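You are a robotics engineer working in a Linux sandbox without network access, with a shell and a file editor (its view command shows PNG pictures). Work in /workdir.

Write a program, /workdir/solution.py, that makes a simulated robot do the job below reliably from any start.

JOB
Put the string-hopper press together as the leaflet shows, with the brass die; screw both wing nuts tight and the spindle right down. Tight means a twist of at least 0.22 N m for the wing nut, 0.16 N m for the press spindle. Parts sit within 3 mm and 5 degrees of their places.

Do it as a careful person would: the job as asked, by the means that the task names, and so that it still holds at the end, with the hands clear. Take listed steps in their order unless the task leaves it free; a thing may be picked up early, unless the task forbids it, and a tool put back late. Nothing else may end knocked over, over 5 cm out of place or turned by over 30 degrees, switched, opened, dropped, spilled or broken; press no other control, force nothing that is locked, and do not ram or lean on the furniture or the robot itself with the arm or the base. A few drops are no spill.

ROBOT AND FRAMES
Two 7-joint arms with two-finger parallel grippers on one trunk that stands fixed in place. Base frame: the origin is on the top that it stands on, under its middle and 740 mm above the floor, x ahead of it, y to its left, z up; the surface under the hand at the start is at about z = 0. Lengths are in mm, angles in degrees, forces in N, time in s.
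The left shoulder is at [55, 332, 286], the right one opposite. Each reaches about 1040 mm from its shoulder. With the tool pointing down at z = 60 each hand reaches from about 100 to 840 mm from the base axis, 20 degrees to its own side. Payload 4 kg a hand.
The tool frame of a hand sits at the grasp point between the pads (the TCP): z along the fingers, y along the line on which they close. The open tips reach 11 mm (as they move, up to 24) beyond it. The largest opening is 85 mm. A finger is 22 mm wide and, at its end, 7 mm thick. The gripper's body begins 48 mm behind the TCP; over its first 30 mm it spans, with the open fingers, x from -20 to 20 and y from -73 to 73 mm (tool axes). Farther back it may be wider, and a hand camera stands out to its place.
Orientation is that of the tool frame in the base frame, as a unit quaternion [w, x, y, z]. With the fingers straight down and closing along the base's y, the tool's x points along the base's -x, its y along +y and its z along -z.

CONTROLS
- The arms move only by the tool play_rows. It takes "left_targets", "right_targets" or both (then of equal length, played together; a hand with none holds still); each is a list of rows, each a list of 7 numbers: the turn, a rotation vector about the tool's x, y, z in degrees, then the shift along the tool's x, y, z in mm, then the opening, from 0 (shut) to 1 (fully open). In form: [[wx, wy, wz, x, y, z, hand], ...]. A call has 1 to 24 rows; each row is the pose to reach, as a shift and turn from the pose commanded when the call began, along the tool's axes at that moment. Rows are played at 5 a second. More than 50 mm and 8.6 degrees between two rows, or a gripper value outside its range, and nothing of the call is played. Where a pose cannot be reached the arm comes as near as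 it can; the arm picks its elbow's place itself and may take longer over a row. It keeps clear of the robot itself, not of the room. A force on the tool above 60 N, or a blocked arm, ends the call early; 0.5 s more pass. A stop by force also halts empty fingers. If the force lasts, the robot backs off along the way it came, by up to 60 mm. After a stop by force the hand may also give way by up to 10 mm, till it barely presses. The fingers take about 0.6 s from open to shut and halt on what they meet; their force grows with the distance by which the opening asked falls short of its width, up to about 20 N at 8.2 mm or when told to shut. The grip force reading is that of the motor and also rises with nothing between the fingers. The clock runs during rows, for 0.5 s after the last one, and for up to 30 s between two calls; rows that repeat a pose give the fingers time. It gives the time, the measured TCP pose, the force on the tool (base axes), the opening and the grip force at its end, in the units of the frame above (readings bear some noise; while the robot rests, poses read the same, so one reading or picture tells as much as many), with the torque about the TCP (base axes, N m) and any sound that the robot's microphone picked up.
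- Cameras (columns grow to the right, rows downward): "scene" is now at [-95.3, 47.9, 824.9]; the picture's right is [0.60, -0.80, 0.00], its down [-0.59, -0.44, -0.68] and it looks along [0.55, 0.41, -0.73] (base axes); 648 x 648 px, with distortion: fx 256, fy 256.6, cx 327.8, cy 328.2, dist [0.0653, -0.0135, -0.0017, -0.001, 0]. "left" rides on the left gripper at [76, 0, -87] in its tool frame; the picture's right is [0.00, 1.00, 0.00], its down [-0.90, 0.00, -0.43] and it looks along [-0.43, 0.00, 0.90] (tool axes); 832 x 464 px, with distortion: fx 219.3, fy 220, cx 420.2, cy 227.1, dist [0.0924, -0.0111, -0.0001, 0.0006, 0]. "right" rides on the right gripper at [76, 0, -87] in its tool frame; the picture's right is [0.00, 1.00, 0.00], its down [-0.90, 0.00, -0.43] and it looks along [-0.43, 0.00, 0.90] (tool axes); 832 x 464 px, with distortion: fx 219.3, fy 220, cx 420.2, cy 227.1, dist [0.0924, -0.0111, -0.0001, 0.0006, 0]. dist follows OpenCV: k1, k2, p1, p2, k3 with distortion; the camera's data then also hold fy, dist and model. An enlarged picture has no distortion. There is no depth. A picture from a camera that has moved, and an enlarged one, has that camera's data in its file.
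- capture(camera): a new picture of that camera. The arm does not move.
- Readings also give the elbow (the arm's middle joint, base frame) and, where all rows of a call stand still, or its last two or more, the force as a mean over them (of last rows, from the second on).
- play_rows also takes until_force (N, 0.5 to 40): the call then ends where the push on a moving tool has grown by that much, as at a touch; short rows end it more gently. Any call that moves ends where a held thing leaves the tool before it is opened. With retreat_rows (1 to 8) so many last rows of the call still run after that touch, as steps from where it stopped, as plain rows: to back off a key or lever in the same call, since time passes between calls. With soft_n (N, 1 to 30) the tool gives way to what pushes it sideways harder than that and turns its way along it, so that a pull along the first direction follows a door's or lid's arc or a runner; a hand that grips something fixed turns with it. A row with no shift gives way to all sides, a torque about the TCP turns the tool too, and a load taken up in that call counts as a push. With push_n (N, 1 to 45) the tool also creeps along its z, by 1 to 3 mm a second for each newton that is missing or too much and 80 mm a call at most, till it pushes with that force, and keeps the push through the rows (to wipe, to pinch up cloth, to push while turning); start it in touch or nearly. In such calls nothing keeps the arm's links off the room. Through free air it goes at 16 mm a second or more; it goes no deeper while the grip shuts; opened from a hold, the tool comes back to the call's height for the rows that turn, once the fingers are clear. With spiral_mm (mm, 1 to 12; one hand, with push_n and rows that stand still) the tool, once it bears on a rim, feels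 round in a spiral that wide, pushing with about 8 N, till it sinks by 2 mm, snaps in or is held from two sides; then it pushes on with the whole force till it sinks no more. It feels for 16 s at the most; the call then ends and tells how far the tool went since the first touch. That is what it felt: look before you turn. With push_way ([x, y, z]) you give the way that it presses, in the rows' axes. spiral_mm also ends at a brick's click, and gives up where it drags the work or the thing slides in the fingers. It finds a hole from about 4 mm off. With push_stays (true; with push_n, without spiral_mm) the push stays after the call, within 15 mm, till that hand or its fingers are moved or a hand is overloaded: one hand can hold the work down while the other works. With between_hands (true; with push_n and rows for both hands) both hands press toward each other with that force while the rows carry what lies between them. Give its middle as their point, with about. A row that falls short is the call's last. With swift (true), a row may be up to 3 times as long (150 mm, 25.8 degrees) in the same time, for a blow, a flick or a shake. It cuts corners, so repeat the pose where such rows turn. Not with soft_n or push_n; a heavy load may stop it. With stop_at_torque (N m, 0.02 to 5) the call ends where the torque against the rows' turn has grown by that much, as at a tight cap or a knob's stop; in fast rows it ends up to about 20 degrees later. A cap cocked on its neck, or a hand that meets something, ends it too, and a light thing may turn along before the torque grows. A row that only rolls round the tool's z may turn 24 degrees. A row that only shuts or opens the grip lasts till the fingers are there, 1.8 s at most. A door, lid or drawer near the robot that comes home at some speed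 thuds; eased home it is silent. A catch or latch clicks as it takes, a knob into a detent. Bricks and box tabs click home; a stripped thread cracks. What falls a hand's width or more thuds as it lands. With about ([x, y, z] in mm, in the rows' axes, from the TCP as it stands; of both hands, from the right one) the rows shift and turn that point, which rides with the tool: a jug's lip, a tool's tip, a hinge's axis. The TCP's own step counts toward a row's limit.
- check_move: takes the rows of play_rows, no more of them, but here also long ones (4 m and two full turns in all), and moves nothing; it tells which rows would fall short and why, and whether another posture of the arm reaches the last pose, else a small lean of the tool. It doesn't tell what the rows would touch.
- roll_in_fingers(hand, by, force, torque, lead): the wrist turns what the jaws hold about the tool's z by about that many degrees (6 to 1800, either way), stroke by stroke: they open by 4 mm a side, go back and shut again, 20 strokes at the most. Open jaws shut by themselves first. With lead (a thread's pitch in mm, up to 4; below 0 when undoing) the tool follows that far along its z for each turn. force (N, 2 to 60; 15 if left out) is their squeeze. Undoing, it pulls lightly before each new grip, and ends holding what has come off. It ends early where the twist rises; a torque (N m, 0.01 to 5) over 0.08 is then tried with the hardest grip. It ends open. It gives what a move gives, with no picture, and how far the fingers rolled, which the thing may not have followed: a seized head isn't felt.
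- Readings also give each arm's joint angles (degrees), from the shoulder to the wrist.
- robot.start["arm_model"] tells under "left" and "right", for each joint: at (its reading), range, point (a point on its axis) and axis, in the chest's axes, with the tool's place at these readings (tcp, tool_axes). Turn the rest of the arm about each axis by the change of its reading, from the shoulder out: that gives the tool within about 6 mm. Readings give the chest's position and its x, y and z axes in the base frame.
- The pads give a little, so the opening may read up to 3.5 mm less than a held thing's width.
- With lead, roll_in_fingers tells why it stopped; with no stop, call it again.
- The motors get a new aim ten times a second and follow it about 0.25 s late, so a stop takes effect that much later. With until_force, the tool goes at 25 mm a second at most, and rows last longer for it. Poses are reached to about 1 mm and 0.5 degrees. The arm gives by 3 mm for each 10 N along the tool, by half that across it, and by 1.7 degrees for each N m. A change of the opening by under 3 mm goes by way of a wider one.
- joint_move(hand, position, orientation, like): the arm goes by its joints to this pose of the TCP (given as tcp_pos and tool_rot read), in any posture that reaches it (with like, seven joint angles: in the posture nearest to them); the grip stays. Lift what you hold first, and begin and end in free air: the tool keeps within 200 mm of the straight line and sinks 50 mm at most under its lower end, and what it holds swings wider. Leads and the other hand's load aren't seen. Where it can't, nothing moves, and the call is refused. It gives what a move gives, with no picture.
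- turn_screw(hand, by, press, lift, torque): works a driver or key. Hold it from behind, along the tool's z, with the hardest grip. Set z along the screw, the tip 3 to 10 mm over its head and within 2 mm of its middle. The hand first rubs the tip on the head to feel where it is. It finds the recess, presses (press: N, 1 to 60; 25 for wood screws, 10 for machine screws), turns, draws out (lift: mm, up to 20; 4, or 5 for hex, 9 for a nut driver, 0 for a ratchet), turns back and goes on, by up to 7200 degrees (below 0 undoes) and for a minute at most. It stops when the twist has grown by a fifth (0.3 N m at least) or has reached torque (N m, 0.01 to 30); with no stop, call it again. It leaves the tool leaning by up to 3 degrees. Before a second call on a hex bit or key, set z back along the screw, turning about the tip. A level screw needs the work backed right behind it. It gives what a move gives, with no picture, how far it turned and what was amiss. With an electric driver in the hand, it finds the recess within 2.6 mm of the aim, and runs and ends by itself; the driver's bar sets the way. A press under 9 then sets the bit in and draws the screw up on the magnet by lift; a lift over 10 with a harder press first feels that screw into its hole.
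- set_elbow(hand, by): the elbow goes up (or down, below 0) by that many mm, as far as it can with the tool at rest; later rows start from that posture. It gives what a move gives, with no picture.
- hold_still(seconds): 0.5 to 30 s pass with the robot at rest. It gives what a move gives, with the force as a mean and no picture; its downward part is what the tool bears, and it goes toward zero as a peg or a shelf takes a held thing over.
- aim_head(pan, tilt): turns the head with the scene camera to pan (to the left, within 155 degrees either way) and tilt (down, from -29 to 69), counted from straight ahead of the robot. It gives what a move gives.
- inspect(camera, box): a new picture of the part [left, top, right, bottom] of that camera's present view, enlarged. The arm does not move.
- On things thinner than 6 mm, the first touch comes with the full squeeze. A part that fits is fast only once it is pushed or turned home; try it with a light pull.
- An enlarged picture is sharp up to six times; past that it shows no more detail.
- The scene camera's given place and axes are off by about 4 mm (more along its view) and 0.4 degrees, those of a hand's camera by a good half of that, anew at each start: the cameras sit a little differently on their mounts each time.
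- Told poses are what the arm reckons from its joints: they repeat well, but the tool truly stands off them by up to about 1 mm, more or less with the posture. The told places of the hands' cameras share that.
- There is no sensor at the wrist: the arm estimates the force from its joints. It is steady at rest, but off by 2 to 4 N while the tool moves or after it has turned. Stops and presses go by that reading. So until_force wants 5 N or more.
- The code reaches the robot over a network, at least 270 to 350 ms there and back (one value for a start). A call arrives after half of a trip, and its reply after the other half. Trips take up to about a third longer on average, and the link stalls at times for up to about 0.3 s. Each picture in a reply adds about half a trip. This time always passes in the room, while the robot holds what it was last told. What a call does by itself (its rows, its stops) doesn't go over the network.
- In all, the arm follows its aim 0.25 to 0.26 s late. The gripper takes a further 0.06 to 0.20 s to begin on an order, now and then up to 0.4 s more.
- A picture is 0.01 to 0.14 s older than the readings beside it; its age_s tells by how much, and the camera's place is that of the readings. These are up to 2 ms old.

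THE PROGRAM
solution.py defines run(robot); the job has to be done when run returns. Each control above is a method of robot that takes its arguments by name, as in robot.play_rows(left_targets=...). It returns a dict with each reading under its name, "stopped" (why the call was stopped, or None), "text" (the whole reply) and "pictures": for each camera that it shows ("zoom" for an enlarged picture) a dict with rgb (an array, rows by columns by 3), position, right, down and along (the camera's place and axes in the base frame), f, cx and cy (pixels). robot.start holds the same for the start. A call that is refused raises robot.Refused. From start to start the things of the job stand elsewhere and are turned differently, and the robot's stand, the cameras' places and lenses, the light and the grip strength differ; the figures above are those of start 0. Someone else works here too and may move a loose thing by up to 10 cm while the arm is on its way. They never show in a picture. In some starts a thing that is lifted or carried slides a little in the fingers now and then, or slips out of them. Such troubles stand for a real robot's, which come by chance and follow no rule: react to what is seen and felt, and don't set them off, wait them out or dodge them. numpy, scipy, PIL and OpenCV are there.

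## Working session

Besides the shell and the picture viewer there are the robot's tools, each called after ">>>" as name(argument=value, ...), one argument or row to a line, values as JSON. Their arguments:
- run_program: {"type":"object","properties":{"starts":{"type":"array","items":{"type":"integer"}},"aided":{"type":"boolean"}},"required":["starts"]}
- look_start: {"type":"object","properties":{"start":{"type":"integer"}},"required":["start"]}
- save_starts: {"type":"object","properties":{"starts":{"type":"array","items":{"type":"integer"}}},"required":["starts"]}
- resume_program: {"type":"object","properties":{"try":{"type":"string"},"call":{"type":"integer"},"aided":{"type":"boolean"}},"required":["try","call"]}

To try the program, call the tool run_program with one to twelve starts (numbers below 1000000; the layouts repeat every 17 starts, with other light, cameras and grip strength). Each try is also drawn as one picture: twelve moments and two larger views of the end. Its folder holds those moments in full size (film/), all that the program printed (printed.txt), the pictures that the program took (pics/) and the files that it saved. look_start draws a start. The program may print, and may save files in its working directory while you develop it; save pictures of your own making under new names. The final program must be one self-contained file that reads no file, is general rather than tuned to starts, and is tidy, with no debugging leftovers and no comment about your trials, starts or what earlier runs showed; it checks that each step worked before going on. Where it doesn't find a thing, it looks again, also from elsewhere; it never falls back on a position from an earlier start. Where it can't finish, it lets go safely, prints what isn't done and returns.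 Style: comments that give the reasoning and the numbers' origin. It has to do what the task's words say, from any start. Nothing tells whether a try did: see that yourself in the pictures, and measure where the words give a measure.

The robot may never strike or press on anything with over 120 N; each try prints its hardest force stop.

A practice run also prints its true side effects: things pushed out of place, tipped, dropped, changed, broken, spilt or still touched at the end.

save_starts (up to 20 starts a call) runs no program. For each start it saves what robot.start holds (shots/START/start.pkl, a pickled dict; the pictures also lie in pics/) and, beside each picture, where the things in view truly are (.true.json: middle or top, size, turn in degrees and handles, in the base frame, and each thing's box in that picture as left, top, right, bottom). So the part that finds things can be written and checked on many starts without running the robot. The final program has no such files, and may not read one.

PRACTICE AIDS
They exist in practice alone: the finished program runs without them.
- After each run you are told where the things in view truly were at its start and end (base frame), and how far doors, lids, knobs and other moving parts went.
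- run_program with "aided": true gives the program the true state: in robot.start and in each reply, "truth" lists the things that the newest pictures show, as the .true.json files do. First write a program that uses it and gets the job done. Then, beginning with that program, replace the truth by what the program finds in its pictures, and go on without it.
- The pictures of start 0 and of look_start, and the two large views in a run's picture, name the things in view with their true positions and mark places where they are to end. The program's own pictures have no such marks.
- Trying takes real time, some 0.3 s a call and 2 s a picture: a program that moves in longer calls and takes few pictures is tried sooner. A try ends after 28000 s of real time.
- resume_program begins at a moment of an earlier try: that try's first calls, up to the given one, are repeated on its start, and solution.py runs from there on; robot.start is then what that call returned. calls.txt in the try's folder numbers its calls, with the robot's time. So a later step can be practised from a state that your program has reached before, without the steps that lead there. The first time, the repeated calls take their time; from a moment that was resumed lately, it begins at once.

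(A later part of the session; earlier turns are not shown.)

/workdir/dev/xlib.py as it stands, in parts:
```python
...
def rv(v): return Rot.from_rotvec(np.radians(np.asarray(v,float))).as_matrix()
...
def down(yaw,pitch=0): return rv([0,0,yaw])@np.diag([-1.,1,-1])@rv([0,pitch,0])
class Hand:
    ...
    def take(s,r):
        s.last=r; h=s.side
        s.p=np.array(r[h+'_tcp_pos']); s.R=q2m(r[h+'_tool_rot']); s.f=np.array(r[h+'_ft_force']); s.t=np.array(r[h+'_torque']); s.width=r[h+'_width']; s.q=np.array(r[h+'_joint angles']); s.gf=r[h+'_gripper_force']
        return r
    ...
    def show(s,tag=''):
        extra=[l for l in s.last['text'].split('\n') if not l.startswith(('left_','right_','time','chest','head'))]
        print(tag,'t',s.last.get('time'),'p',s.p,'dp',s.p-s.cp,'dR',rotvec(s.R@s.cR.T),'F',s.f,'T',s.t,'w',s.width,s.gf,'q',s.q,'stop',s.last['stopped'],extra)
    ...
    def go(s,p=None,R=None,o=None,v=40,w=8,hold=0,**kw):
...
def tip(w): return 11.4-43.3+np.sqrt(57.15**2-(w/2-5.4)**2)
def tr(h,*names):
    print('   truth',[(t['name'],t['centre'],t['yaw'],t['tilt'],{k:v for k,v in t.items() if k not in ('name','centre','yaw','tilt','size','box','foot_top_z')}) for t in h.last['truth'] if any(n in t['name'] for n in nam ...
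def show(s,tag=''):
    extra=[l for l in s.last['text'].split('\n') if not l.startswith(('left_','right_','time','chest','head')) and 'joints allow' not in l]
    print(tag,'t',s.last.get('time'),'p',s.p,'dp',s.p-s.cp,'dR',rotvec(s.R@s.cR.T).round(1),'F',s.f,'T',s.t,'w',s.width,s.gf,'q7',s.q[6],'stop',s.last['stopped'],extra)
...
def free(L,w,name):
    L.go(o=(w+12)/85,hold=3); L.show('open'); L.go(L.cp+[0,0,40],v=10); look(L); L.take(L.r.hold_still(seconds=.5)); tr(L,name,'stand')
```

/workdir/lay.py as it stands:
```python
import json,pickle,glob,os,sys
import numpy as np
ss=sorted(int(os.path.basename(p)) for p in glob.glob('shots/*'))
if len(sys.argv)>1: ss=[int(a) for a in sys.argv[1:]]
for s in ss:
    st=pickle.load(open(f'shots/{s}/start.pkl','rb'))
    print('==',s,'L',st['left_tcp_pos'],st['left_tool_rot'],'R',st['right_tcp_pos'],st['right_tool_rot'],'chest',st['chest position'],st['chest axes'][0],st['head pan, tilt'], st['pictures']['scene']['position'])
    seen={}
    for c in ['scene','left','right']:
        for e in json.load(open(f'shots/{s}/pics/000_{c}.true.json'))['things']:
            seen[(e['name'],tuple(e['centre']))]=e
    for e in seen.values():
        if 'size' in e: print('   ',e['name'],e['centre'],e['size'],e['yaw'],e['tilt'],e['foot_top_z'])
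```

View /workdir/start0/pics/000_scene.png

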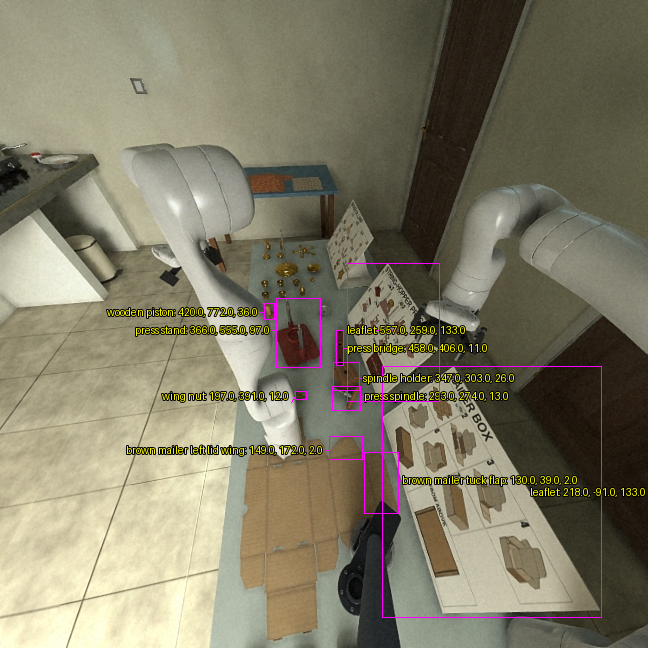

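```bash
cd /workdir && python3 lay.py 0 2 3 4 5 6 8 9 10 11 12 13 15; cat runs/008_start2/printed.txt | cut -c1-330 | head -70
```

```text
== 0 L [168.2, 662.5, 349.1] [0.0, -0.001, 1.0, -0.001] R [368.7, 72.7, 345.8] [0.0, 0.0, 1.0, 0.001] chest [-0.0, -0.1, 285.8] [1.0, -0.0002, 0.0] [36.5, 47.1] [-95.3  47.9 824.9]
    press stand [366.0, 555.0, 97.0] [200.0, 140.0, 194.0] 59.0 0 [0.0, 194.0]
    brass die [234.0, 669.0, 8.0] [58.0, 58.0, 16.0] -90.0 0 [0.0, 16.0]
    press barrel [324.0, 732.0, 28.0] [51.0, 51.0, 56.0] -16.0 0 [0.0, 56.0]
    wooden piston [420.0, 772.0, 36.0] [44.0, 44.0, 72.0] -31.0 0 [0.0, 72.0]
    press bridge [458.0, 406.0, 11.0] [172.0, 26.0, 22.0] -146.0 0 [0.0, 22.0]
    wing nut [105.0, 493.0, 12.0] [42.0, 19.0, 25.0] 120.0 0 [0.0, 25.0]
    wing nut [197.0, 391.0, 12.0] [42.0, 19.0, 25.0] 101.0 0 [0.0, 25.0]
    press spindle [293.0, 274.0, 13.0] [90.0, 24.0, 90.0] 10.0 96 [-4.0, 30.0]
    leaflet [218.0, -91.0, 133.0] [420.0, 193.0, 265.0] -135.0 0 [0.0, 265.0]
    leaflet [557.0, 259.0, 133.0] [420.0, 193.0, 265.0] -132.0 0 [0.0, 265.0]
    spindle holder [347.0, 303.0, 26.0] [70.0, 70.0, 52.0] -120.0 0 [0.0, 52.0]
== 2 L [428.4, 460.6, 369.2] [0.001, -0.001, 1.0, -0.001] R [369.7, 65.6, 303.8] [-0.001, 0.001, 1.0, 0.0] chest [-0.1, 0.0, 285.8] [1.0, -0.0002, 0.0] [32.6, 57.6] [-100.9   37.7  811.2]
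    press stand [407.0, 489.0, 97.0] [200.0, 140.0, 194.0] -83.0 0 [0.0, 194.0]
    brass die [438.0, 776.0, 8.0] [58.0, 58.0, 16.0] 157.0 0 [0.0, 16.0]
    press barrel [509.0, 703.0, 28.0] [51.0, 51.0, 56.0] 13.0 0 [0.0, 56.0]
    wooden piston [538.0, 612.0, 36.0] [44.0, 44.0, 72.0] -102.0 0 [0.0, 72.0]
    press bridge [498.0, 356.0, 11.0] [172.0, 26.0, 22.0] 47.0 0 [0.0, 22.0]
    wing nut [192.0, 515.0, 12.0] [42.0, 19.0, 25.0] 9.0 0 [0.0, 25.0]
    wing nut [241.0, 436.0, 12.0] [42.0, 19.0, 25.0] 157.0 0 [0.0, 25.0]
    press spindle [295.0, 198.0, 13.0] [90.0, 24.0, 90.0] 69.0 96 [-4.0, 30.0]
    leaflet [252.0, -124.0, 133.0] [420.0, 193.0, 265.0] -135.0 0 [0.0, 265.0]
    leaflet [615.0, 216.0, 133.0] [420.0, 193.0, 265.0] -136.0 0 [0.0, 265.0]
    spindle holder [318.0, 325.0, 26.0] [70.0, 70.0, 52.0] -135.0 0 [0.0, 52.0]
    star die [626.0, 548.0, 8.0] [58.0, 58.0, 16.0] 45.0 0 [0.0, 16.0]
== 3 L [168.2, 662.6, 327.8] [0.0, 0.0, 1.0, 0.0] R [373.1, 49.2, 328.2] [0.0, 0.0, 1.0, 0.0] chest [-0.1, -0.2, 285.8] [1.0, -0.0002, 0.0] [48.8, 52.7] [-110.5   56.6  817.3]
    press stand [373.0, 537.0, 97.0] [200.0, 140.0, 194.0] -144.0 0 [0.0, 194.0]
    brass die [288.0, 673.0, 8.0] [58.0, 58.0, 16.0] -93.0 0 [0.0, 16.0]
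    press barrel [526.0, 734.0, 28.0] [51.0, 51.0, 56.0] 50.0 0 [0.0, 56.0]
    wooden piston [460.0, 689.0, 36.0] [44.0, 44.0, 72.0] -77.0 0 [0.0, 72.0]
    press bridge [499.0, 469.0, 11.0] [172.0, 26.0, 22.0] 52.0 0 [0.0, 22.0]
    wing nut [169.0, 530.0, 12.0] [42.0, 19.0, 25.0] -128.0 0 [0.0, 25.0]
    wing nut [176.0, 454.0, 12.0] [42.0, 19.0, 25.0] -137.0 0 [0.0, 25.0]
    press spindle [317.0, 251.0, 13.0] [90.0, 24.0, 90.0] 44.0 96 [-4.0, 30.0]
    leaflet [218.0, -91.0, 133.0] [420.0, 193.0, 265.0] -135.0 0 [0.0, 265.0]
    leaflet [595.0, 282.0, 133.0] [420.0, 193.0, 265.0] -133.0 0 [0.0, 265.0]
    spindle holder [283.0, 361.0, 26.0] [70.0, 70.0, 52.0] -135.0 0 [0.0, 52.0]
== 4 L [459.9, -0.5, 369.9] [0.0, 0.0, 1.0, 0.0] R [476.4, -581.8, 275.1] [-0.001, -0.001, 1.0, 0.001] chest [0.1, -0.0, 285.7] [1.0, 0.0, 0.0] [-28.6, 68.8] [-110.5  -27.   798.9]
    press stand [235.0, -215.0, 97.0] [200.0, 140.0, 194.0] 89.0 0 [0.0, 194.0]
    brass die [370.0, -481.0, 8.0] [58.0, 58.0, 16.0] 74.0 0 [0.0, 16.0]
    press barrel [388.0, -172.0, 28.0] [51.0, 51.0, 56.0] -55.0 0 [0.0, 56.0]
    press bridge [81.0, -189.0, 11.0] [172.0, 26.0, 22.0] -124.0 0 [0.0, 22.0]
    wing nut [398.0, -54.0, 12.0] [42.0, 19.0, 25.0] 22.0 0 [0.0, 25.0]
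    wing nut [328.0, -32.0, 12.0] [42.0, 19.0, 25.0] 178.0 0 [0.0, 25.0]
    press spindle [253.0, 18.0, 12.0] [90.0, 24.0, 90.0] 158.0 91 [-3.0, 28.0]
    oil cup [368.0, -569.0, 14.0] [49.0, 36.0, 28.0] 65.0 0 [0.0, 28.0]
    oil cup [369.0, -659.0, 14.0] [49.0, 36.0, 28.0] 100.0 0 [0.0, 28.0]
    oil cup [282.0, -564.0, 14.0] [49.0, 36.0, 28.0] 120.0 0 [0.0, 28.0]
    oil cup [290.0, -653.0, 14.0] [49.0, 36.0, 28.0] 90.0 0 [0.0, 28.0]
    lamp foot [255.0, -800.0, 115.0] [128.0, 128.0, 230.0] 90.0 0 [0.0, 230.0]
== 5 L [435.6, 451.2, 342.2] [0.0, 0.0, 1.0, 0.0] R [376.0, 11.4, 295.2] [0.0, 0.0, 1.0, 0.0] chest [-0.1, 0.0, 285.7] [1.0, -0.0002, 0.0] [45.2, 57.0] [-110.2   50.2  811.9]
    press stand [377.0, 602.0, 97.0] [200.0, 140.0, 194.0] 119.0 0 [0.0, 194.0]
    brass die [416.0, 783.0, 8.0] [58.0, 58.0, 16.0] 176.0 0 [0.0, 16.0]
    press barrel [289.0, 766.0, 28.0] [51.0, 51.0, 56.0] 90.0 0 [0.0, 56.0]
    wooden piston [503.0, 724.0, 36.0] [44.0, 44.0, 72.0] 162.0 0 [0.0, 72.0]
    press bridge [473.0, 410.0, 11.0] [172.0, 26.0, 22.0] 31.0 0 [0.0, 22.0]
    wing nut [195.0, 467.0, 12.0] [42.0, 19.0, 25.0] -20.0 0 [0.0, 25.0]
    wing nut [242.0, 529.0, 12.0] [42.0, 19.0, 25.0] -53.0 0 [0.0, 25.0]
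    press spindle [361.0, 301.0, 13.0] [90.0, 24.0, 90.0] 37.0 96 [-4.0, 30.0]
    leaflet [218.0, -91.0, 133.0] [420.0, 193.0, 265.0] -135.0 0 [0.0, 265.0]
    leaflet [635.0, 358.0, 133.0] [420.0, 193.0, 265.0] -135.0 0 [0.0, 265.0]
    spindle holder [283.0, 361.0, 26.0] [70.0, 70.0, 52.0] -135.0 0 [0.0, 52.0]
    star die [591.0, 583.0, 8.0] [58.0, 58.0, 16.0] 45.0 0 [0.0, 16.0]
== 6 L [419.9, 624.2, 278.4] [0.0, 0.0, 1.0, 0.0] R [373.8, 43.0, 270.9] [0.0, 0.0, 1.0, 0.0] chest [-0.0, 0.1, 285.7] [1.0, -0.0002, 0.0] [30.8, 46.6] [-90.6  41.4 825.6]
    press stand [388.0, 551.0, 97.0] [200.0, 140.0, 194.0] -132.0 0 [0.0, 194.0]
    brass die [397.0, 756.0, 8.0] [58.0, 58.0, 16.0] 175.0 0 [0.0, 16.0]
    press barrel [272.0, 607.0, 28.0] [51.0, 51.0, 56.0] -129.0 0 [0.0, 56.0]
    wooden piston [588.0, 650.0, 36.0] [44.0, 44.0, 72.0] -9.0 0 [0.0, 72.0]
    press bridge [466.0, 401.0, 11.0] [172.0, 26.0, 22.0] -100.0 0 [0.0, 22.0]
    wing nut [209.0, 577.0, 12.0] [42.0, 19.0, 25.0] -164.0 0 [0.0, 25.0]
    wing nut [225.0, 498.0, 12.0] [42.0, 19.0, 25.0] 108.0 0 [0.0, 25.0]
    press spindle [201.0, 398.0, 13.0] [90.0, 24.0, 90.0] 135.0 96 [-4.0, 30.0]
    leaflet [252.0, -122.0, 133.0] [420.0, 193.0, 265.0] -136.0 0 [0.0, 265.0]
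    star die [626.0, 548.0, 8.0] [58.0, 58.0, 16.0] 45.0 0 [0.0, 16.0]
    oil cup [589.0, 775.0, 14.0] [49.0, 36.0, 28.0] -105.0 0 [0.0, 28.0]
    oil cup [531.0, 839.0, 14.0] [49.0, 36.0, 28.0] -160.0 0 [0.0, 28.0]
    lotus knob [665.0, 714.0, 27.0] [29.0, 29.0, 53.0] 45.0 0 [0.0, 53.0]
    spindle holder [318.0, 325.0, 26.0] [70.0, 70.0, 52.0] -135.0 0 [0.0, 52.0]
== 8 L [73.1, 804.7, 294.2] [0.0, 0.0, 1.0, 0.0] R [370.3, 67.8, 370.0] [0.0, 0.0, 1.0, 0.0] chest [0.0, -0.0, 285.8] [1.0, -0.0002, 0.0] [39.5, 47.2] [-97.9  51.1 824.8]
    press stand [367.0, 595.0, 97.0] [200.0, 140.0, 194.0] -133.0 0 [0.0, 194.0]
    brass die [177.0, 575.0, 8.0] [58.0, 58.0, 16.0] 141.0 0 [0.0, 16.0]
    press barrel [436.0, 762.0, 28.0] [51.0, 51.0, 56.0] 14.0 0 [0.0, 56.0]
    wooden piston [523.0, 691.0, 36.0] [44.0, 44.0, 72.0] 34.0 0 [0.0, 72.0]
    press bridge [430.0, 414.0, 11.0] [172.0, 26.0, 22.0] -125.0 0 [0.0, 22.0]
    wing nut [118.0, 529.0, 12.0] [42.0, 19.0, 25.0] 51.0 0 [0.0, 25.0]
    wing nut [204.0, 491.0, 12.0] [42.0, 19.0, 25.0] 172.0 0 [0.0, 25.0]
    press spindle [317.0, 250.0, 13.0] [90.0, 24.0, 90.0] -40.0 96 [-4.0, 30.0]
    leaflet [218.0, -91.0, 133.0] [420.0, 193.0, 265.0] -135.0 0 [0.0, 265.0]
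== 9 L [451.4, -84.6, 300.6] [-0.001, 0.0, 1.0, 0.0] R [413.7, -455.9, 317.5] [0.0, 0.0, 1.0, 0.0] chest [0.1, -0.0, 285.7] [1.0, -0.0002, 0.0] [-43.1, 59.3] [-110.4  -46.4  809.1]
    press stand [197.0, -400.0, 97.0] [200.0, 140.0, 194.0] 85.0 0 [0.0, 194.0]
    brass die [140.0, -570.0, 8.0] [58.0, 58.0, 16.0] 52.0 0 [0.0, 16.0]
    press barrel [272.0, -569.0, 28.0] [51.0, 51.0, 56.0] 174.0 0 [0.0, 56.0]
    wooden piston [65.0, -681.0, 36.0] [44.0, 44.0, 72.0] 67.0 0 [0.0, 72.0]
    press bridge [319.0, -300.0, 11.0] [172.0, 26.0, 22.0] -89.0 0 [0.0, 22.0]
    wing nut [356.0, -117.0, 12.0] [42.0, 19.0, 25.0] 117.0 0 [0.0, 25.0]
    wing nut [249.0, -210.0, 12.0] [42.0, 19.0, 25.0] 28.0 0 [0.0, 25.0]
    press spindle [72.0, -116.0, 13.0] [90.0, 24.0, 90.0] 174.0 96 [-4.0, 30.0]
    oil cup [318.0, -719.0, 14.0] [49.0, 36.0, 28.0] 65.0 0 [0.0, 28.0]
    brown mailer [240.0, 130.0, 2.0] [191.0, 113.0, 3.0] 90.0 0 [0.0, 3.0]
== 10 L [207.6, 781.2, 306.7] [0.0, 0.001, 1.0, 0.0] R [375.7, 20.4, 346.9] [0.0, 0.001, 1.0, 0.0] chest [-0.1, 0.1, 285.6] [1.0, -0.0002, 0.0] [51.7, 56.0] [-115.5   56.4  813.2]
    press stand [300.0, 600.0, 97.0] [200.0, 140.0, 194.0] -94.0 0 [0.0, 194.0]
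    brass die [372.0, 779.0, 8.0] [58.0, 58.0, 16.0] 35.0 0 [0.0, 16.0]
    press barrel [438.0, 704.0, 28.0] [51.0, 51.0, 56.0] 12.0 0 [0.0, 56.0]
    wooden piston [542.0, 652.0, 36.0] [44.0, 44.0, 72.0] 9.0 0 [0.0, 72.0]
    press bridge [416.0, 343.0, 11.0] [172.0, 26.0, 22.0] 46.0 0 [0.0, 22.0]
    wing nut [123.0, 548.0, 12.0] [42.0, 19.0, 25.0] -90.0 0 [0.0, 25.0]
    wing nut [166.0, 388.0, 12.0] [42.0, 19.0, 25.0] 136.0 0 [0.0, 25.0]
    press spindle [451.0, 487.0, 13.0] [90.0, 24.0, 90.0] 46.0 96 [-4.0, 30.0]
    leaflet [218.0, -91.0, 133.0] [420.0, 193.0, 265.0] -135.0 0 [0.0, 265.0]
    oil cup [496.0, 874.0, 14.0] [49.0, 36.0, 28.0] -160.0 0 [0.0, 28.0]
== 11 L [168.7, 662.5, 344.0] [0.0, 0.001, 1.0, 0.0] R [376.0, 0.1, 341.4] [0.0, 0.0, 1.0, 0.0] chest [0.0, 0.2, 285.9] [1.0, -0.0002, 0.0] [53.8, 44.2] [-111.    66.8  829.1]
    press stand [398.0, 497.0, 97.0] [200.0, 140.0, 194.0] 59.0 0 [0.0, 194.0]
    brass die [335.0, 708.0, 8.0] [58.0, 58.0, 16.0] 60.0 0 [0.0, 16.0]
    press barrel [430.0, 744.0, 28.0] [51.0, 51.0, 56.0] 134.0 0 [0.0, 56.0]
    wooden piston [255.0, 638.0, 36.0] [44.0, 44.0, 72.0] -110.0 0 [0.0, 72.0]
    press bridge [463.0, 370.0, 11.0] [172.0, 26.0, 22.0] 41.0 0 [0.0, 22.0]
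    wing nut [225.0, 556.0, 12.0] [42.0, 19.0, 25.0] -143.0 0 [0.0, 25.0]
    wing nut [185.0, 433.0, 12.0] [42.0, 19.0, 25.0] 24.0 0 [0.0, 25.0]
    press spindle [247.0, 411.0, 35.0] [90.0, 24.0, 90.0] 52.0 45 [-6.0, 76.0]
    leaflet [218.0, -91.0, 133.0] [420.0, 193.0, 265.0] -135.0 0 [0.0, 265.0]
== 12 L [384.3, 495.0, 316.8] [-0.001, -0.001, 1.0, -0.001] R [375.9, 3.7, 276.6] [0.0, 0.0, 1.0, 0.0] chest [-0.1, -0.1, 285.8] [1.0, 0.0, 0.0] [45.4, 52.6] [-107.2   53.6  817.5]
    press stand [402.0, 511.0, 97.0] [200.0, 140.0, 194.0] -47.0 0 [0.0, 194.0]
    brass die [213.0, 527.0, 8.0] [58.0, 58.0, 16.0] 129.0 0 [0.0, 16.0]
    press barrel [470.0, 631.0, 28.0] [51.0, 51.0, 56.0] 167.0 0 [0.0, 56.0]
    wooden piston [559.0, 694.0, 36.0] [44.0, 44.0, 72.0] -98.0 0 [0.0, 72.0]
    press bridge [450.0, 327.0, 11.0] [172.0, 26.0, 22.0] -130.0 0 [0.0, 22.0]
    wing nut [298.0, 412.0, 12.0] [42.0, 19.0, 25.0] 136.0 0 [0.0, 25.0]
    wing nut [192.0, 453.0, 12.0] [42.0, 19.0, 25.0] -72.0 0 [0.0, 25.0]
    press spindle [346.0, 208.0, 13.0] [90.0, 24.0, 90.0] 61.0 96 [-4.0, 30.0]
    leaflet [252.0, -123.0, 133.0] [420.0, 193.0, 265.0] -136.0 0 [0.0, 265.0]
    spindle holder [318.0, 325.0, 26.0] [70.0, 70.0, 52.0] -135.0 0 [0.0, 52.0]
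    star die [626.0, 548.0, 8.0] [58.0, 58.0, 16.0] 45.0 0 [0.0, 16.0]
    leaflet [672.0, 283.0, 133.0] [420.0, 193.0, 265.0] -133.0 0 [0.0, 265.0]
== 13 L [419.2, 466.6, 366.3] [0.001, 0.0, 1.0, 0.0] R [373.3, 48.8, 283.5] [0.001, 0.0, 1.0, 0.0] chest [-0.1, -0.1, 285.8] [1.0, -0.0002, 0.0] [44.8, 48.5] [-103.9   55.9  823.1]
    press stand [372.0, 546.0, 97.0] [200.0, 140.0, 194.0] -143.0 0 [0.0, 194.0]
    brass die [157.0, 502.0, 8.0] [58.0, 58.0, 16.0] -7.0 0 [0.0, 16.0]
    press barrel [381.0, 787.0, 28.0] [51.0, 51.0, 56.0] 99.0 0 [0.0, 56.0]
    wooden piston [657.0, 645.0, 36.0] [44.0, 44.0, 72.0] 139.0 0 [0.0, 72.0]
    press bridge [494.0, 468.0, 11.0] [172.0, 26.0, 22.0] -141.0 0 [0.0, 22.0]
    wing nut [182.0, 366.0, 12.0] [42.0, 19.0, 25.0] 64.0 0 [0.0, 25.0]
    wing nut [222.0, 433.0, 12.0] [42.0, 19.0, 25.0] 169.0 0 [0.0, 25.0]
    press spindle [398.0, 322.0, 13.0] [90.0, 24.0, 90.0] -42.0 96 [-4.0, 30.0]
    leaflet [218.0, -91.0, 133.0] [420.0, 193.0, 265.0] -135.0 0 [0.0, 265.0]
    leaflet [622.0, 308.0, 133.0] [420.0, 193.0, 265.0] -133.0 0 [0.0, 265.0]
    spindle holder [283.0, 361.0, 26.0] [70.0, 70.0, 52.0] -135.0 0 [0.0, 52.0]
    star die [591.0, 583.0, 8.0] [58.0, 58.0, 16.0] 45.0 0 [0.0, 16.0]
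== 15 L [168.3, 662.3, 334.4] [0.0, 0.001, 1.0, 0.0] R [370.5, 67.0, 300.4] [0.001, 0.0, 1.0, 0.001] chest [-0.1, 0.0, 286.0] [1.0, -0.0002, 0.0] [29.5, 51.5] [-93.6  37.7 818.9]
    press stand [368.0, 592.0, 97.0] [200.0, 140.0, 194.0] -142.0 0 [0.0, 194.0]
    brass die [446.0, 740.0, 8.0] [58.0, 58.0, 16.0] -55.0 0 [0.0, 16.0]
    press barrel [193.0, 629.0, 28.0] [51.0, 51.0, 56.0] -126.0 0 [0.0, 56.0]
    wooden piston [408.0, 834.0, 36.0] [44.0, 44.0, 72.0] 1.0 0 [0.0, 72.0]
    press bridge [461.0, 473.0, 11.0] [172.0, 26.0, 22.0] 16.0 0 [0.0, 22.0]
    wing nut [137.0, 420.0, 12.0] [42.0, 19.0, 25.0] 98.0 0 [0.0, 25.0]
    wing nut [227.0, 476.0, 12.0] [42.0, 19.0, 25.0] -150.0 0 [0.0, 25.0]
    press spindle [346.0, 298.0, 13.0] [90.0, 24.0, 90.0] 136.0 96 [-4.0, 30.0]
    leaflet [218.0, -91.0, 133.0] [420.0, 193.0, 265.0] -135.0 0 [0.0, 265.0]
    spindle holder [283.0, 361.0, 26.0] [70.0, 70.0, 52.0] -135.0 0 [0.0, 52.0]
at brass die t 10.9 p [437.5 776.4  27.4] dp [-0.6   0.4  -0.25] dR [ 0.1 -0.1 -0.1] F [ 0.6  1.3 -0.8] T [-0.08  0.23 -0.07] w 78.3 0.1 q7 -59.8 stop None []
grip t 12.9 p [437.7 776.3  28.6] dp [-0.4   0.3   0.95] dR [ 0.2 -0.1 -0.1] F [0.9 0.6 1.9] T [-0.06  0.23 -0.14] w 57.8 22.9 q7 -59.8 stop None []
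up t 15.6 p [439.  777.3 172.5] dp [0. 0. 0.] dR [0. 0. 0.] F [0.  0.9 0.6] T [-0.03 -0.01 -0.17] w 0.0 18.6 q7 -61.7 stop stopped in row 8 (left hand): the held thing left the tool; the commanded pose is now the measured one ['stopped in row 8 (left hand): the held thing left the tool; the commanded pose is now the measured one
   truth [('brass die', [444.0, 776.0, 8.0], 154.0, 0, {})]
over t 23.7 p [404.9 487.2 102.5] dp [-1.6  -1.3  -1.15] dR [-0.5  0.4 -0.1] F [ 1.8 -0.2 -1.2] T [ 0.13  0.18 -0.07] w 0.0 18.8 q7 -27.4 stop None []
down t 26.3 p [405.3 487.4  90.5] dp [-1.2  -1.1  -0.15] dR [-0.5  0.4 -0.1] F [-0.5  0.   4.5] T [-0.07  0.07 -0.04] w 0.0 13.2 q7 -27.5 stop None []
   truth [('press stand', [398.0, 478.0, 97.0], -76.0, 0, {}), ('brass die', [444.0, 776.0, 8.0], 154.0, 0, {})]
open t 28.3 p [405.1 487.4  89.2] dp [-1.4  -1.1  -1.45] dR [-0.2  0.1 -0.1] F [-0.1  0.4  0.2] T [-0.09  0.02 -0.07] w 69.9 0.0 q7 -27.6 stop None []
   truth [('press stand', [398.0, 478.0, 97.0], -76.0, 0, {}), ('brass die', [444.0, 776.0, 8.0], 154.0, 0, {})]
at barrel t 40.8 p [507.9 701.   50.7] dp [-1.  -2.1 -0.9] dR [-0.5  0.1 -0.2] F [-1.1  0.2  4.5] T [-0.23 -0.08  0.11] w 76.4 1.1 q7 -79.4 stop None []
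grip t 43.1 p [507.9 701.3  48.6] dp [-1.  -1.8 -3. ] dR [-0.4  0.2 -0.1] F [-2.   0.4  0.8] T [-0.1  -0.4  -0.03] w 0.0 18.2 q7 -79.4 stop None []
up t 46.4 p [507.7 703.  267.6] dp [-1.2 -0.1 -2.4] dR [-0.4  0.2 -0.1] F [0.6 0.1 0.5] T [-0.07  0.01 -0.08] w 0.0 18.2 q7 -83.1 stop None []
   truth [('press barrel', [465.0, 681.0, 26.0], -66.0, 90, {})]
over t 55.0 p [405.3 487.  136.3] dp [-1.2 -1.5 -1.3] dR [-0.2  0.3 -0.2] F [-1.2 -0.4 -1.3] T [ 0.   -0.26  0.02] w 0.0 18.9 q7 -26.7 stop None []
down t 58.4 p [405.  487.2 115.6] dp [-1.5 -1.3 -2. ] dR [-0.2  0.3 -0.2] F [1.  1.9 0.4] T [-0.3   0.13 -0.02] w 0.0 18.6 q7 -27.8 stop None []
   truth [('press stand', [398.0, 478.0, 97.0], -76.0, 0, {}), ('press barrel', [465.0, 681.0, 26.0], -66.0, 90, {})]
open t 60.7 p [405.2 487.2 115.8] dp [-1.3 -1.3 -1.8] dR [-0.2  0.3 -0.2] F [0.4 1.3 0.5] T [-0.26  0.02  0.09] w 63.1 0.2 q7 -27.8 stop None []
   truth [('press stand', [398.0, 478.0, 97.0], -76.0, 0, {}), ('press barrel', [465.0, 681.0, 26.0], -66.0, 90, {})]
at piston t 72.3 p [536.4 610.7  80.2] dp [-1.5  -1.7  -2.67] dR [-0.6  0.4 -0.1] F [-0.7  0.5  1.8] T [-0.11  0.02  0.03] w 44.1 0.1 q7 -89.8 stop None []
grip t 74.3 p [536.4 610.6  80.2] dp [-1.5  -1.8  -2.67] dR [-0.5  0.3 -0.1] F [-1.9  0.3  1.6] T [-0.08 -0.26  0.05] w 23.6 22.5 q7 -89.8 stop None []
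up t 77.4 p [536.1 612.5 296.8] dp [-1.8  0.1 -3.2] dR [-0.5  0.3 -0.1] F [-1.4  0.  -0.7] T [ 0.02 -0.27 -0.15] w 23.6 22.8 q7 -93.1 stop None []
   truth [('wooden piston', [536.0, 613.0, 253.0], -102.0, 0, {})]
over t 85.5 p [405.4 487.8 210.6] dp [-1.1  -0.7  -1.27] dR [-0.5  0.4  0.2] F [ 0.7  0.4 -0.4] T [0.09 0.14 0.07] w 23.6 23.0 q7 -26.9 stop None []
down t 94.2 p [405.7 487.1 151.8] dp [0. 0. 0.] dR [0. 0. 0.] F [-0.3 -1.5 -0.4] T [ 0.18 -0.03  0.13] w 23.6 22.9 q7 -27.9 stop stopped in row 10 (left hand): the force on the tool changed by as much as was asked; the commanded pose now lies on the row's line, as far along as the tool got ["stopped in row 10 (left hand): the fo
   truth [('press stand', [398.0, 478.0, 97.0], -76.0, 0, {}), ('wooden piston', [407.0, 488.0, 108.0], 180.0, 0, {})]
open t 96.0 p [405.7 487.1 151.8] dp [0. 0. 0.] dR [0. 0. 0.] F [ 0.2 -1.  -0.7] T [ 0.15 -0.05  0.13] w 36.9 0.2 q7 -27.9 stop None []
   truth [('press stand', [398.0, 478.0, 97.0], -76.0, 0, {}), ('wooden piston', [380.0, 463.0, 82.0], 178.0, 73, {})]
at bridge t 106.5 p [497.7 356.   27.1] dp [-0.1  -0.2   0.36] dR [ 0.  -0.4 -0.2] F [ 0.4 -1.1  0.3] T [ 0.12 -0.03  0.08] w 45.6 0.1 q7 -48.5 stop None []
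grip t 108.5 p [497.7 356.   27.3] dp [-0.1  -0.2   0.56] dR [ 0.2 -0.4 -0. ] F [ 0.3 -1.1  0.7] T [0.11 0.15 0.05] w 25.8 23.1 q7 -48.6 stop None []
up t 111.9 p [495.8 356.2 270. ] dp [-2.  0.  0.] dR [ 0.  -0.4 -0.3] F [ 0.6 -1.5 -5.6] T [0.22 0.07 0.21] w 25.8 22.7 q7 -45.5 stop None []
   truth [('press bridge', [497.0, 356.0, 254.0], 46.0, 0, {})]
over t 119.1 p [405.8 489.  224.7] dp [-0.7   0.5  -0.04] dR [ 0.2 -0.2 -0.3] F [-1.  -1.3 -4.6] T [ 0.13 -0.16  0.17] w 25.8 22.5 q7 -69.5 stop None []
down t 122.6 p [406.4 488.7 207.6] dp [0. 0. 0.] dR [0. 0. 0.] F [ 0.7  1.5 -2.9] T [-0.11  0.07 -0.14] w 25.8 23.1 q7 -69.1 stop stopped in row 11 (left hand): the force on the tool changed by as much as was asked; the commanded pose now lies on the row's line, as far along as the tool got ["stopped in row 11 (left hand): the f
   truth [('press stand', [398.0, 478.0, 97.0], -76.0, 0, {}), ('press bridge', [407.0, 490.0, 191.0], 96.0, 10, {})]
open t 124.4 p [405.5 488.4 207.4] dp [-0.9 -0.3 -0.2] dR [0. 0. 0.] F [0.9 0.9 0.4] T [0.04 0.12 0.  ] w 38.0 0.1 q7 -69.1 stop None []
   truth [('press stand', [398.0, 478.0, 97.0], -76.0, 0, {}), ('press bridge', [518.0, 576.0, 13.0], 75.0, 90, {})]
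at nut t 138.5 p [243.1 436.9  72.1] dp [ 2.1  0.9 45.5] dR [-0.3  0.2  0. ] F [-2.   1.3  1.5] T [-0.18 -0.31 -0.05] w 38.8 0.0 q7 -38.1 stop None ['left hand out of reach, approached as far as the arm can: row 2 (row 2: joint 4 at its end (1 is at the shoulder); short by 7.0 mm and 0.0 degrees)']
grip t 140.4 p [243.9 437.4  72.4] dp [ 2.9  1.4 45.8] dR [-0.2  0.  -0.1] F [-0.7 -0.4  1.7] T [-0.07 -0.02  0.03] w 0.0 18.1 q7 -38.2 stop None []
up t 143.7 p [245.4 438.3 316.2] dp [ 4.4  2.3 46.2] dR [-0.3  0.3 -0.1] F [-1.8  0.4  0.5] T [-0.02 -0.32 -0.12] w 0.0 18.8 q7 -63.7 stop None []
   truth [('wing nut', [192.0, 515.0, 12.0], 9.0, 0, {}), ('wing nut', [241.0, 436.0, 12.0], 157.0, 0, {})]
over t 151.1 p [418.8 419.4 268.6] dp [ 3.82  2.4  44.  ] dR [-0.1  0.2  0.2] F [0.  1.4 0.6] T [-0.07  0.    0.03] w 0.0 18.6 q7 -36.9 stop None []
down t 153.9 p [419.1 419.7 253.2] dp [ 4.12  2.7  44.6 ] dR [-0.1  0.2  0.2] F [-0.9 -0.1 -1.3] T [-0.09 -0.26 -0.05] w 0.0 18.6 q7 -35.9 stop None []
   truth [('press stand', [398.0, 478.0, 97.0], -76.0, 0, {}), ('wing nut', [192.0, 515.0, 12.0], 9.0, 0, {}), ('wing nut', [241.0, 436.0, 12.0], 157.0, 0, {})]
```

View /workdir/runs/008_start2/film.png

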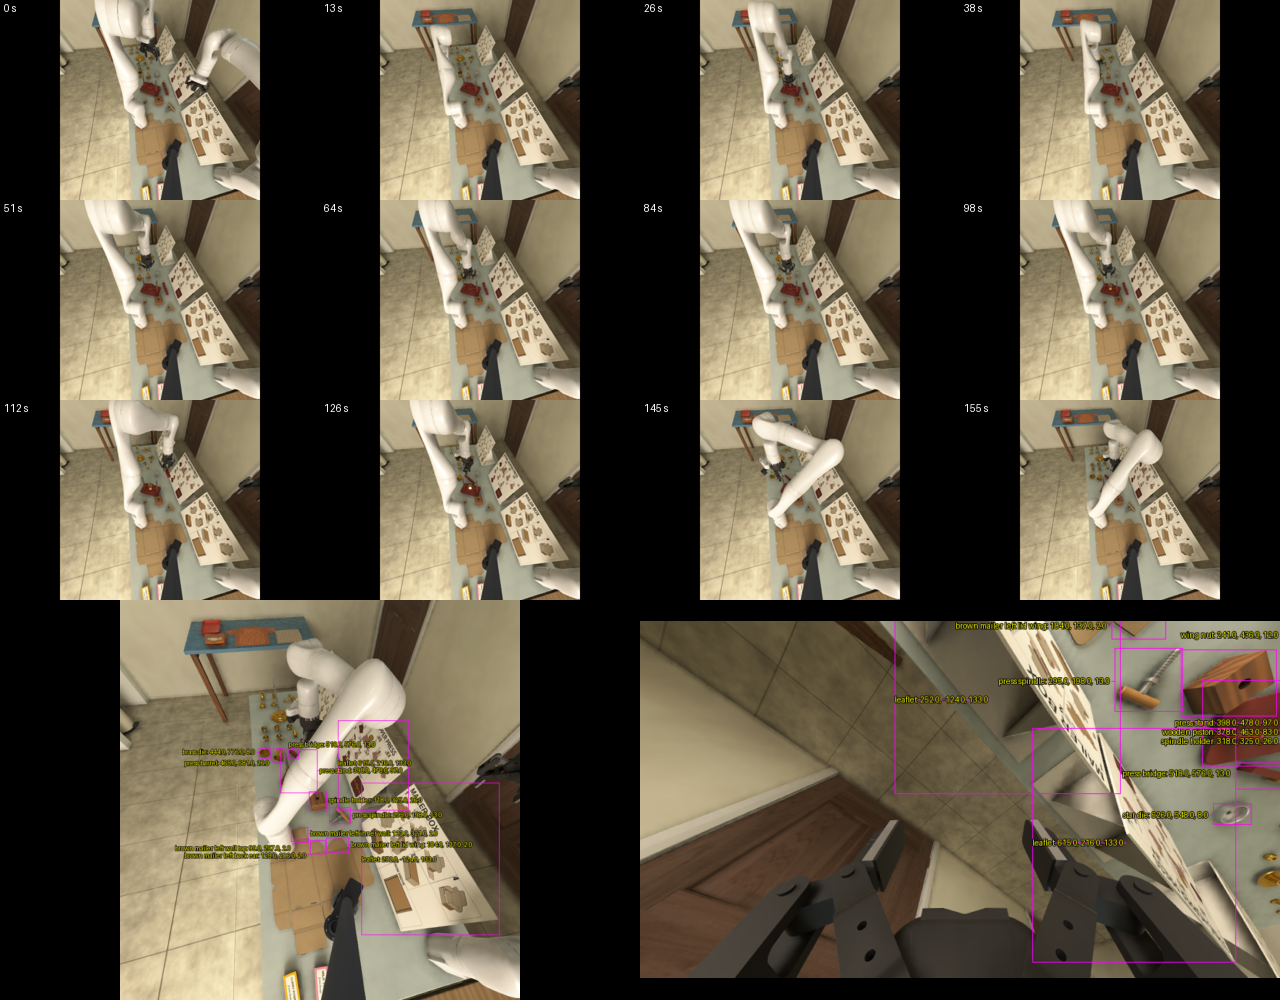

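```bash
cd /workdir/dev && cat >> xlib.py <<'EOF'
def where(L,name,near,prec=None):
    L.take(L.r.hold_still(seconds=.5))
    ts=[t for t in L.last['truth'] if name in t['name']]
    t=min(ts,key=lambda t:np.linalg.norm(np.array(t['centre'][:2])-near))
    xy=np.array(t['centre'][:2])
    if np.abs(xy-near).max()<.8: xy=np.array(near,float)
    return xy,t
def pick(L,xy,yaw,w,zt,name,zup=280,pitch=0):
    for k in range(3):
        L.go([*L.cp[:2],zup]); L.go([*xy,zup],down(yaw,pitch),o=min(85,w+24)/85,v=30); L.go([*xy,130]); 
        xy,t=where(L,name,xy); print('see',t['name'],t['centre'],t['yaw'],t['tilt'])
        a=down(yaw,pitch)[:,2]; P=np.array([*xy,zt+11*abs(np.sin(np.radians(pitch)))])-a*tip(w)
        L.go([*P[:2],130]); L.go(P+[0,0,40]); L.go(P,v=8); L.show('at '+name)
        L.go(o=0,hold=3); L.show('grip'); r=L.go([*P[:2],zup],v=20); L.show('up')
        if not r['stopped']: return
def put(L,xy,yaw,w,z,zin,name):
    L.go([*xy,L.cp[2]],down(yaw),v=30); L.go([*xy,z+zin+25],v=20); L.go([*xy,z+zin+4],v=5,hold=1); L.show('over')
    L.go(L.cp+[*(xy-L.p[:2]),0]); L.show('over2')
    L.go([*L.cp[:2],z-4],v=2,until_force=7); L.show('down'); tr(L,name,'stand')
EOF
cat > x5.py <<'EOF'
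def run(robot):
    L=Hand(robot,'left'); R=Hand(robot,'right')
    R.go([420,-200,380])
    S=np.array([406.5,488.5]); yaw=-83.24; u=rv([0,0,yaw])[:2,0]
    pick(L,[438.1,776],-100,58,7,'brass die'); put(L,S,yaw-45,58,66+7+tip(58),6,'brass die'); free(L,58,'brass die')
    pick(L,[508.9,703.1],-100,51,30,'barrel'); put(L,S,yaw-45,51,69+30+tip(51),13,'barrel'); free(L,51,'barrel')
    pick(L,[537.9,612.4],-100,24,58,'piston',300); put(L,S,yaw-45,24,69+58+tip(24),56,'piston'); free(L,24,'piston')
    pick(L,[497.8,356.2],46.7-180,26,2,'bridge'); put(L,S,yaw,26,169+2+tip(26),25,'bridge'); free(L,26,'bridge')
    L.go([*L.cp[:2],300])
EOF
cat xlib.py x5.py > ../solution.py
```

```text
(no output)
```

>>> run_program(
  starts=[2],
  aided=true,
)

```text
start 2: the program ran to its end; ended at 176 s after 93 calls; force stops 2, the hardest at 73 N; side effects: none; picture: runs/009_start2/film.png
truly, at the start (base frame, mm): press stand middle [407.0, 489.0, 97.0], turned -83.0 degrees; brass die middle [438.0, 776.0, 8.0], turned 157.0 degrees; press barrel middle [509.0, 703.0, 28.0], turned 13.0 degrees; wooden piston middle [538.0, 612.0, 36.0], turned -102.0 degrees; press bridge middle [498.0, 356.0, 11.0], turned 47.0 degrees; wing nut middle [192.0, 515.0, 12.0], turned 9.0 degrees; wing nut middle [241.0, 436.0, 12.0], turned 157.0 degrees; press spindle middle [295.0, 198.0, 13.0], turned 69.0 degrees; leaflet middle [252.0, -124.0, 133.0], turned -135.0 degrees; leaflet middle [615.0, 216.0, 133.0], turned -136.0 degrees; brown mailer left lid wing middle [184.0, 137.0, 2.0], turned to 0.0 degrees (shut 90.0, open 0.0); brown mailer tuck flap middle [166.0, 4.0, 2.0], turned to -0.0 degrees (shut 90.0, open 0.0); spindle holder middle [318.0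, 325.0, 26.0], turned -135.0 degrees; brown mailer lid middle [108.0, 62.0, 2.0], turned to -0.0 degrees (shut 90.0, open 0.0); brown mailer left back ear middle [129.0, 206.0, 2.0], turned to 0.0 degrees (shut 90.0, open 0.0); star die middle [626.0, 548.0, 8.0], turned 45.0 degrees
truly, at the end (base frame, mm): press stand middle [407.0, 489.0, 97.0], turned -83.0 degrees; brass die middle [407.0, 488.0, 74.0], turned 129.0 degrees; press barrel middle [496.0, 355.0, 44.0], turned -19.0 degrees; wooden piston middle [621.0, 703.0, 18.0], turned -132.0 degrees; press bridge middle [498.0, 356.0, 11.0], turned 47.0 degrees; wing nut middle [192.0, 515.0, 12.0], turned 9.0 degrees; wing nut middle [241.0, 436.0, 12.0], turned 157.0 degrees; press spindle middle [295.0, 198.0, 13.0], turned 69.0 degrees; spindle holder middle [318.0, 325.0, 26.0], turned -135.0 degrees; leaflet middle [252.0, -124.0, 133.0], turned -135.0 degrees; star die middle [635.0, 538.0, 8.0], turned 20.0 degrees; leaflet middle [615.0, 216.0, 133.0], turned -136.0 degrees; lotus knob middle [665.0, 714.0, 27.0], turned 45.0 degrees; brown mailer left inner wall middle [123.0, 321.0, 2.0], turned to 0.0 degrees (shut 90.0, open 0.0); oil cup middle [589.0, 775.0, 14.0], turned -105.0 degrees
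truly, parts that move: brown mailer left lid wing turns from 90 (shut) to 0 (open) degrees: 0 at the start, 0 to 0 on the way, 0 at the end; brown mailer tuck flap turns from 90 (shut) to 0 (open) degrees: -0 at the start, -0 to -0 on the way, -0 at the end; brown mailer lid turns from 90 (shut) to 0 (open) degrees: -0 at the start, -0 to -0 on the way, -0 at the end; brown mailer left back ear turns from 90 (shut) to 0 (open) degrees: 0 at the start, 0 to 0 on the way, 0 at the end; brown mailer left inner wall turns from 90 (shut) to 0 (open) degrees: 0 at the start, 0 to 0 on the way, 0 at the end; brown mailer left wall top turns from 90 (shut) to 0 (open) degrees: 0 at the start, 0 to 0 on the way, 0 at the end
1] T [ 0.1  -0.03 -0.09] w 0.0 17.8 q7 -22.8 stop None []
down t 133.3 p [406.5 488.1 119.8] dp [ -1.6   -1.1  -28.07] dR [0.  0.3 0. ] F [0.4 0.4 0.3] T [-0.12  0.07  0.06] w 0.0 17.1 q7 -21.2 stop None []
   truth [('press stand', [407.0, 489.0, 97.0], -83.0, 0, {}), ('wooden piston', [621.0, 703.0, 18.0], -132.0, 100, {})]
open t 139.8 p [406.3 488.1 119.6] dp [ -1.8   -1.1  -28.27] dR [0.  0.3 0. ] F [0.5 0.1 0.2] T [-0.05  0.2  -0.03] w 17.1 0.0 q7 -21.2 stop None []
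   truth [('press stand', [407.0, 489.0, 97.0], -83.0, 0, {}), ('wooden piston', [621.0, 703.0, 18.0], -132.0, 100, {})]
see press bridge [498.0, 356.0, 11.0] 47.0 0
at bridge t 153.6 p [495.9 354.9  67.8] dp [0. 0. 0.] dR [0. 0. 0.] F [-1.7  0.3  3.6] T [-0.07  0.1  -0.03] w 31.5 0.0 q7 -39.0 stop stopped in row 6 (left hand): the force on the tool passed its limit at 73 N (the readings are from after the stop); the commanded pose is now the measured one ['stops so far: 2, the hardest at 73 N', 'stopped in row 6 (left hand): the force on the tool passed its limit at 73 N (the readings are from after the stop); the commanded pose is now the measured one']
grip t 155.5 p [496.3 355.   66.8] dp [ 0.4  0.1 -1. ] dR [ 0.  -0.1 -0. ] F [ 0.1 -0.3 -0.9] T [-0.09  0.15 -0.07] w 0.0 19.0 q7 -38.9 stop None ['stops so far: 2, the hardest at 73 N']
up t 158.6 p [497.8 356.4 279.5] dp [ 0.   0.2 -0.5] dR [-0.1 -0.2 -0.1] F [-0.3  0.6 -1.4] T [-0.01 -0.05  0.  ] w 0.0 18.7 q7 -40.5 stop None ['stops so far: 2, the hardest at 73 N']
over t 163.9 p [406.5 488.6 223.3] dp [ 0.    0.1  -1.44] dR [-0.1 -0.2  0.1] F [-0.2  1.4  0.1] T [-0.15 -0.02  0.01] w 0.0 18.7 q7 -65.4 stop None ['stops so far: 2, the hardest at 73 N']
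over2 t 164.9 p [406.6 488.5 223.5] dp [ 0.1   0.1  -1.24] dR [-0.1 -0.2  0. ] F [ 0.2  0.  -0.4] T [-0.04  0.07 -0.07] w 0.0 18.4 q7 -65.4 stop None ['stops so far: 2, the hardest at 73 N']
down t 169.2 p [406.3 488.3 190.2] dp [-0.2  -0.1  -1.54] dR [-0.1 -0.2  0.1] F [0.3 0.6 0. ] T [-0.06  0.04  0.21] w 0.0 18.7 q7 -64.1 stop None ['stops so far: 2, the hardest at 73 N']
   truth [('press stand', [407.0, 489.0, 97.0], -83.0, 0, {}), ('press bridge', [498.0, 356.0, 11.0], 47.0, 0, {})]
open t 171.2 p [406.4 488.4 190.4] dp [-0.1   0.   -1.34] dR [-0.1 -0.2  0.1] F [ 0.6  0.  -0.6] T [0.04 0.2  0.18] w 38.0 0.0 q7 -64.1 stop None ['stops so far: 2, the hardest at 73 N']
   truth [('press stand', [407.0, 489.0, 97.0], -83.0, 0, {}), ('press bridge', [498.0, 356.0, 11.0], 47.0, 0, {})]
```

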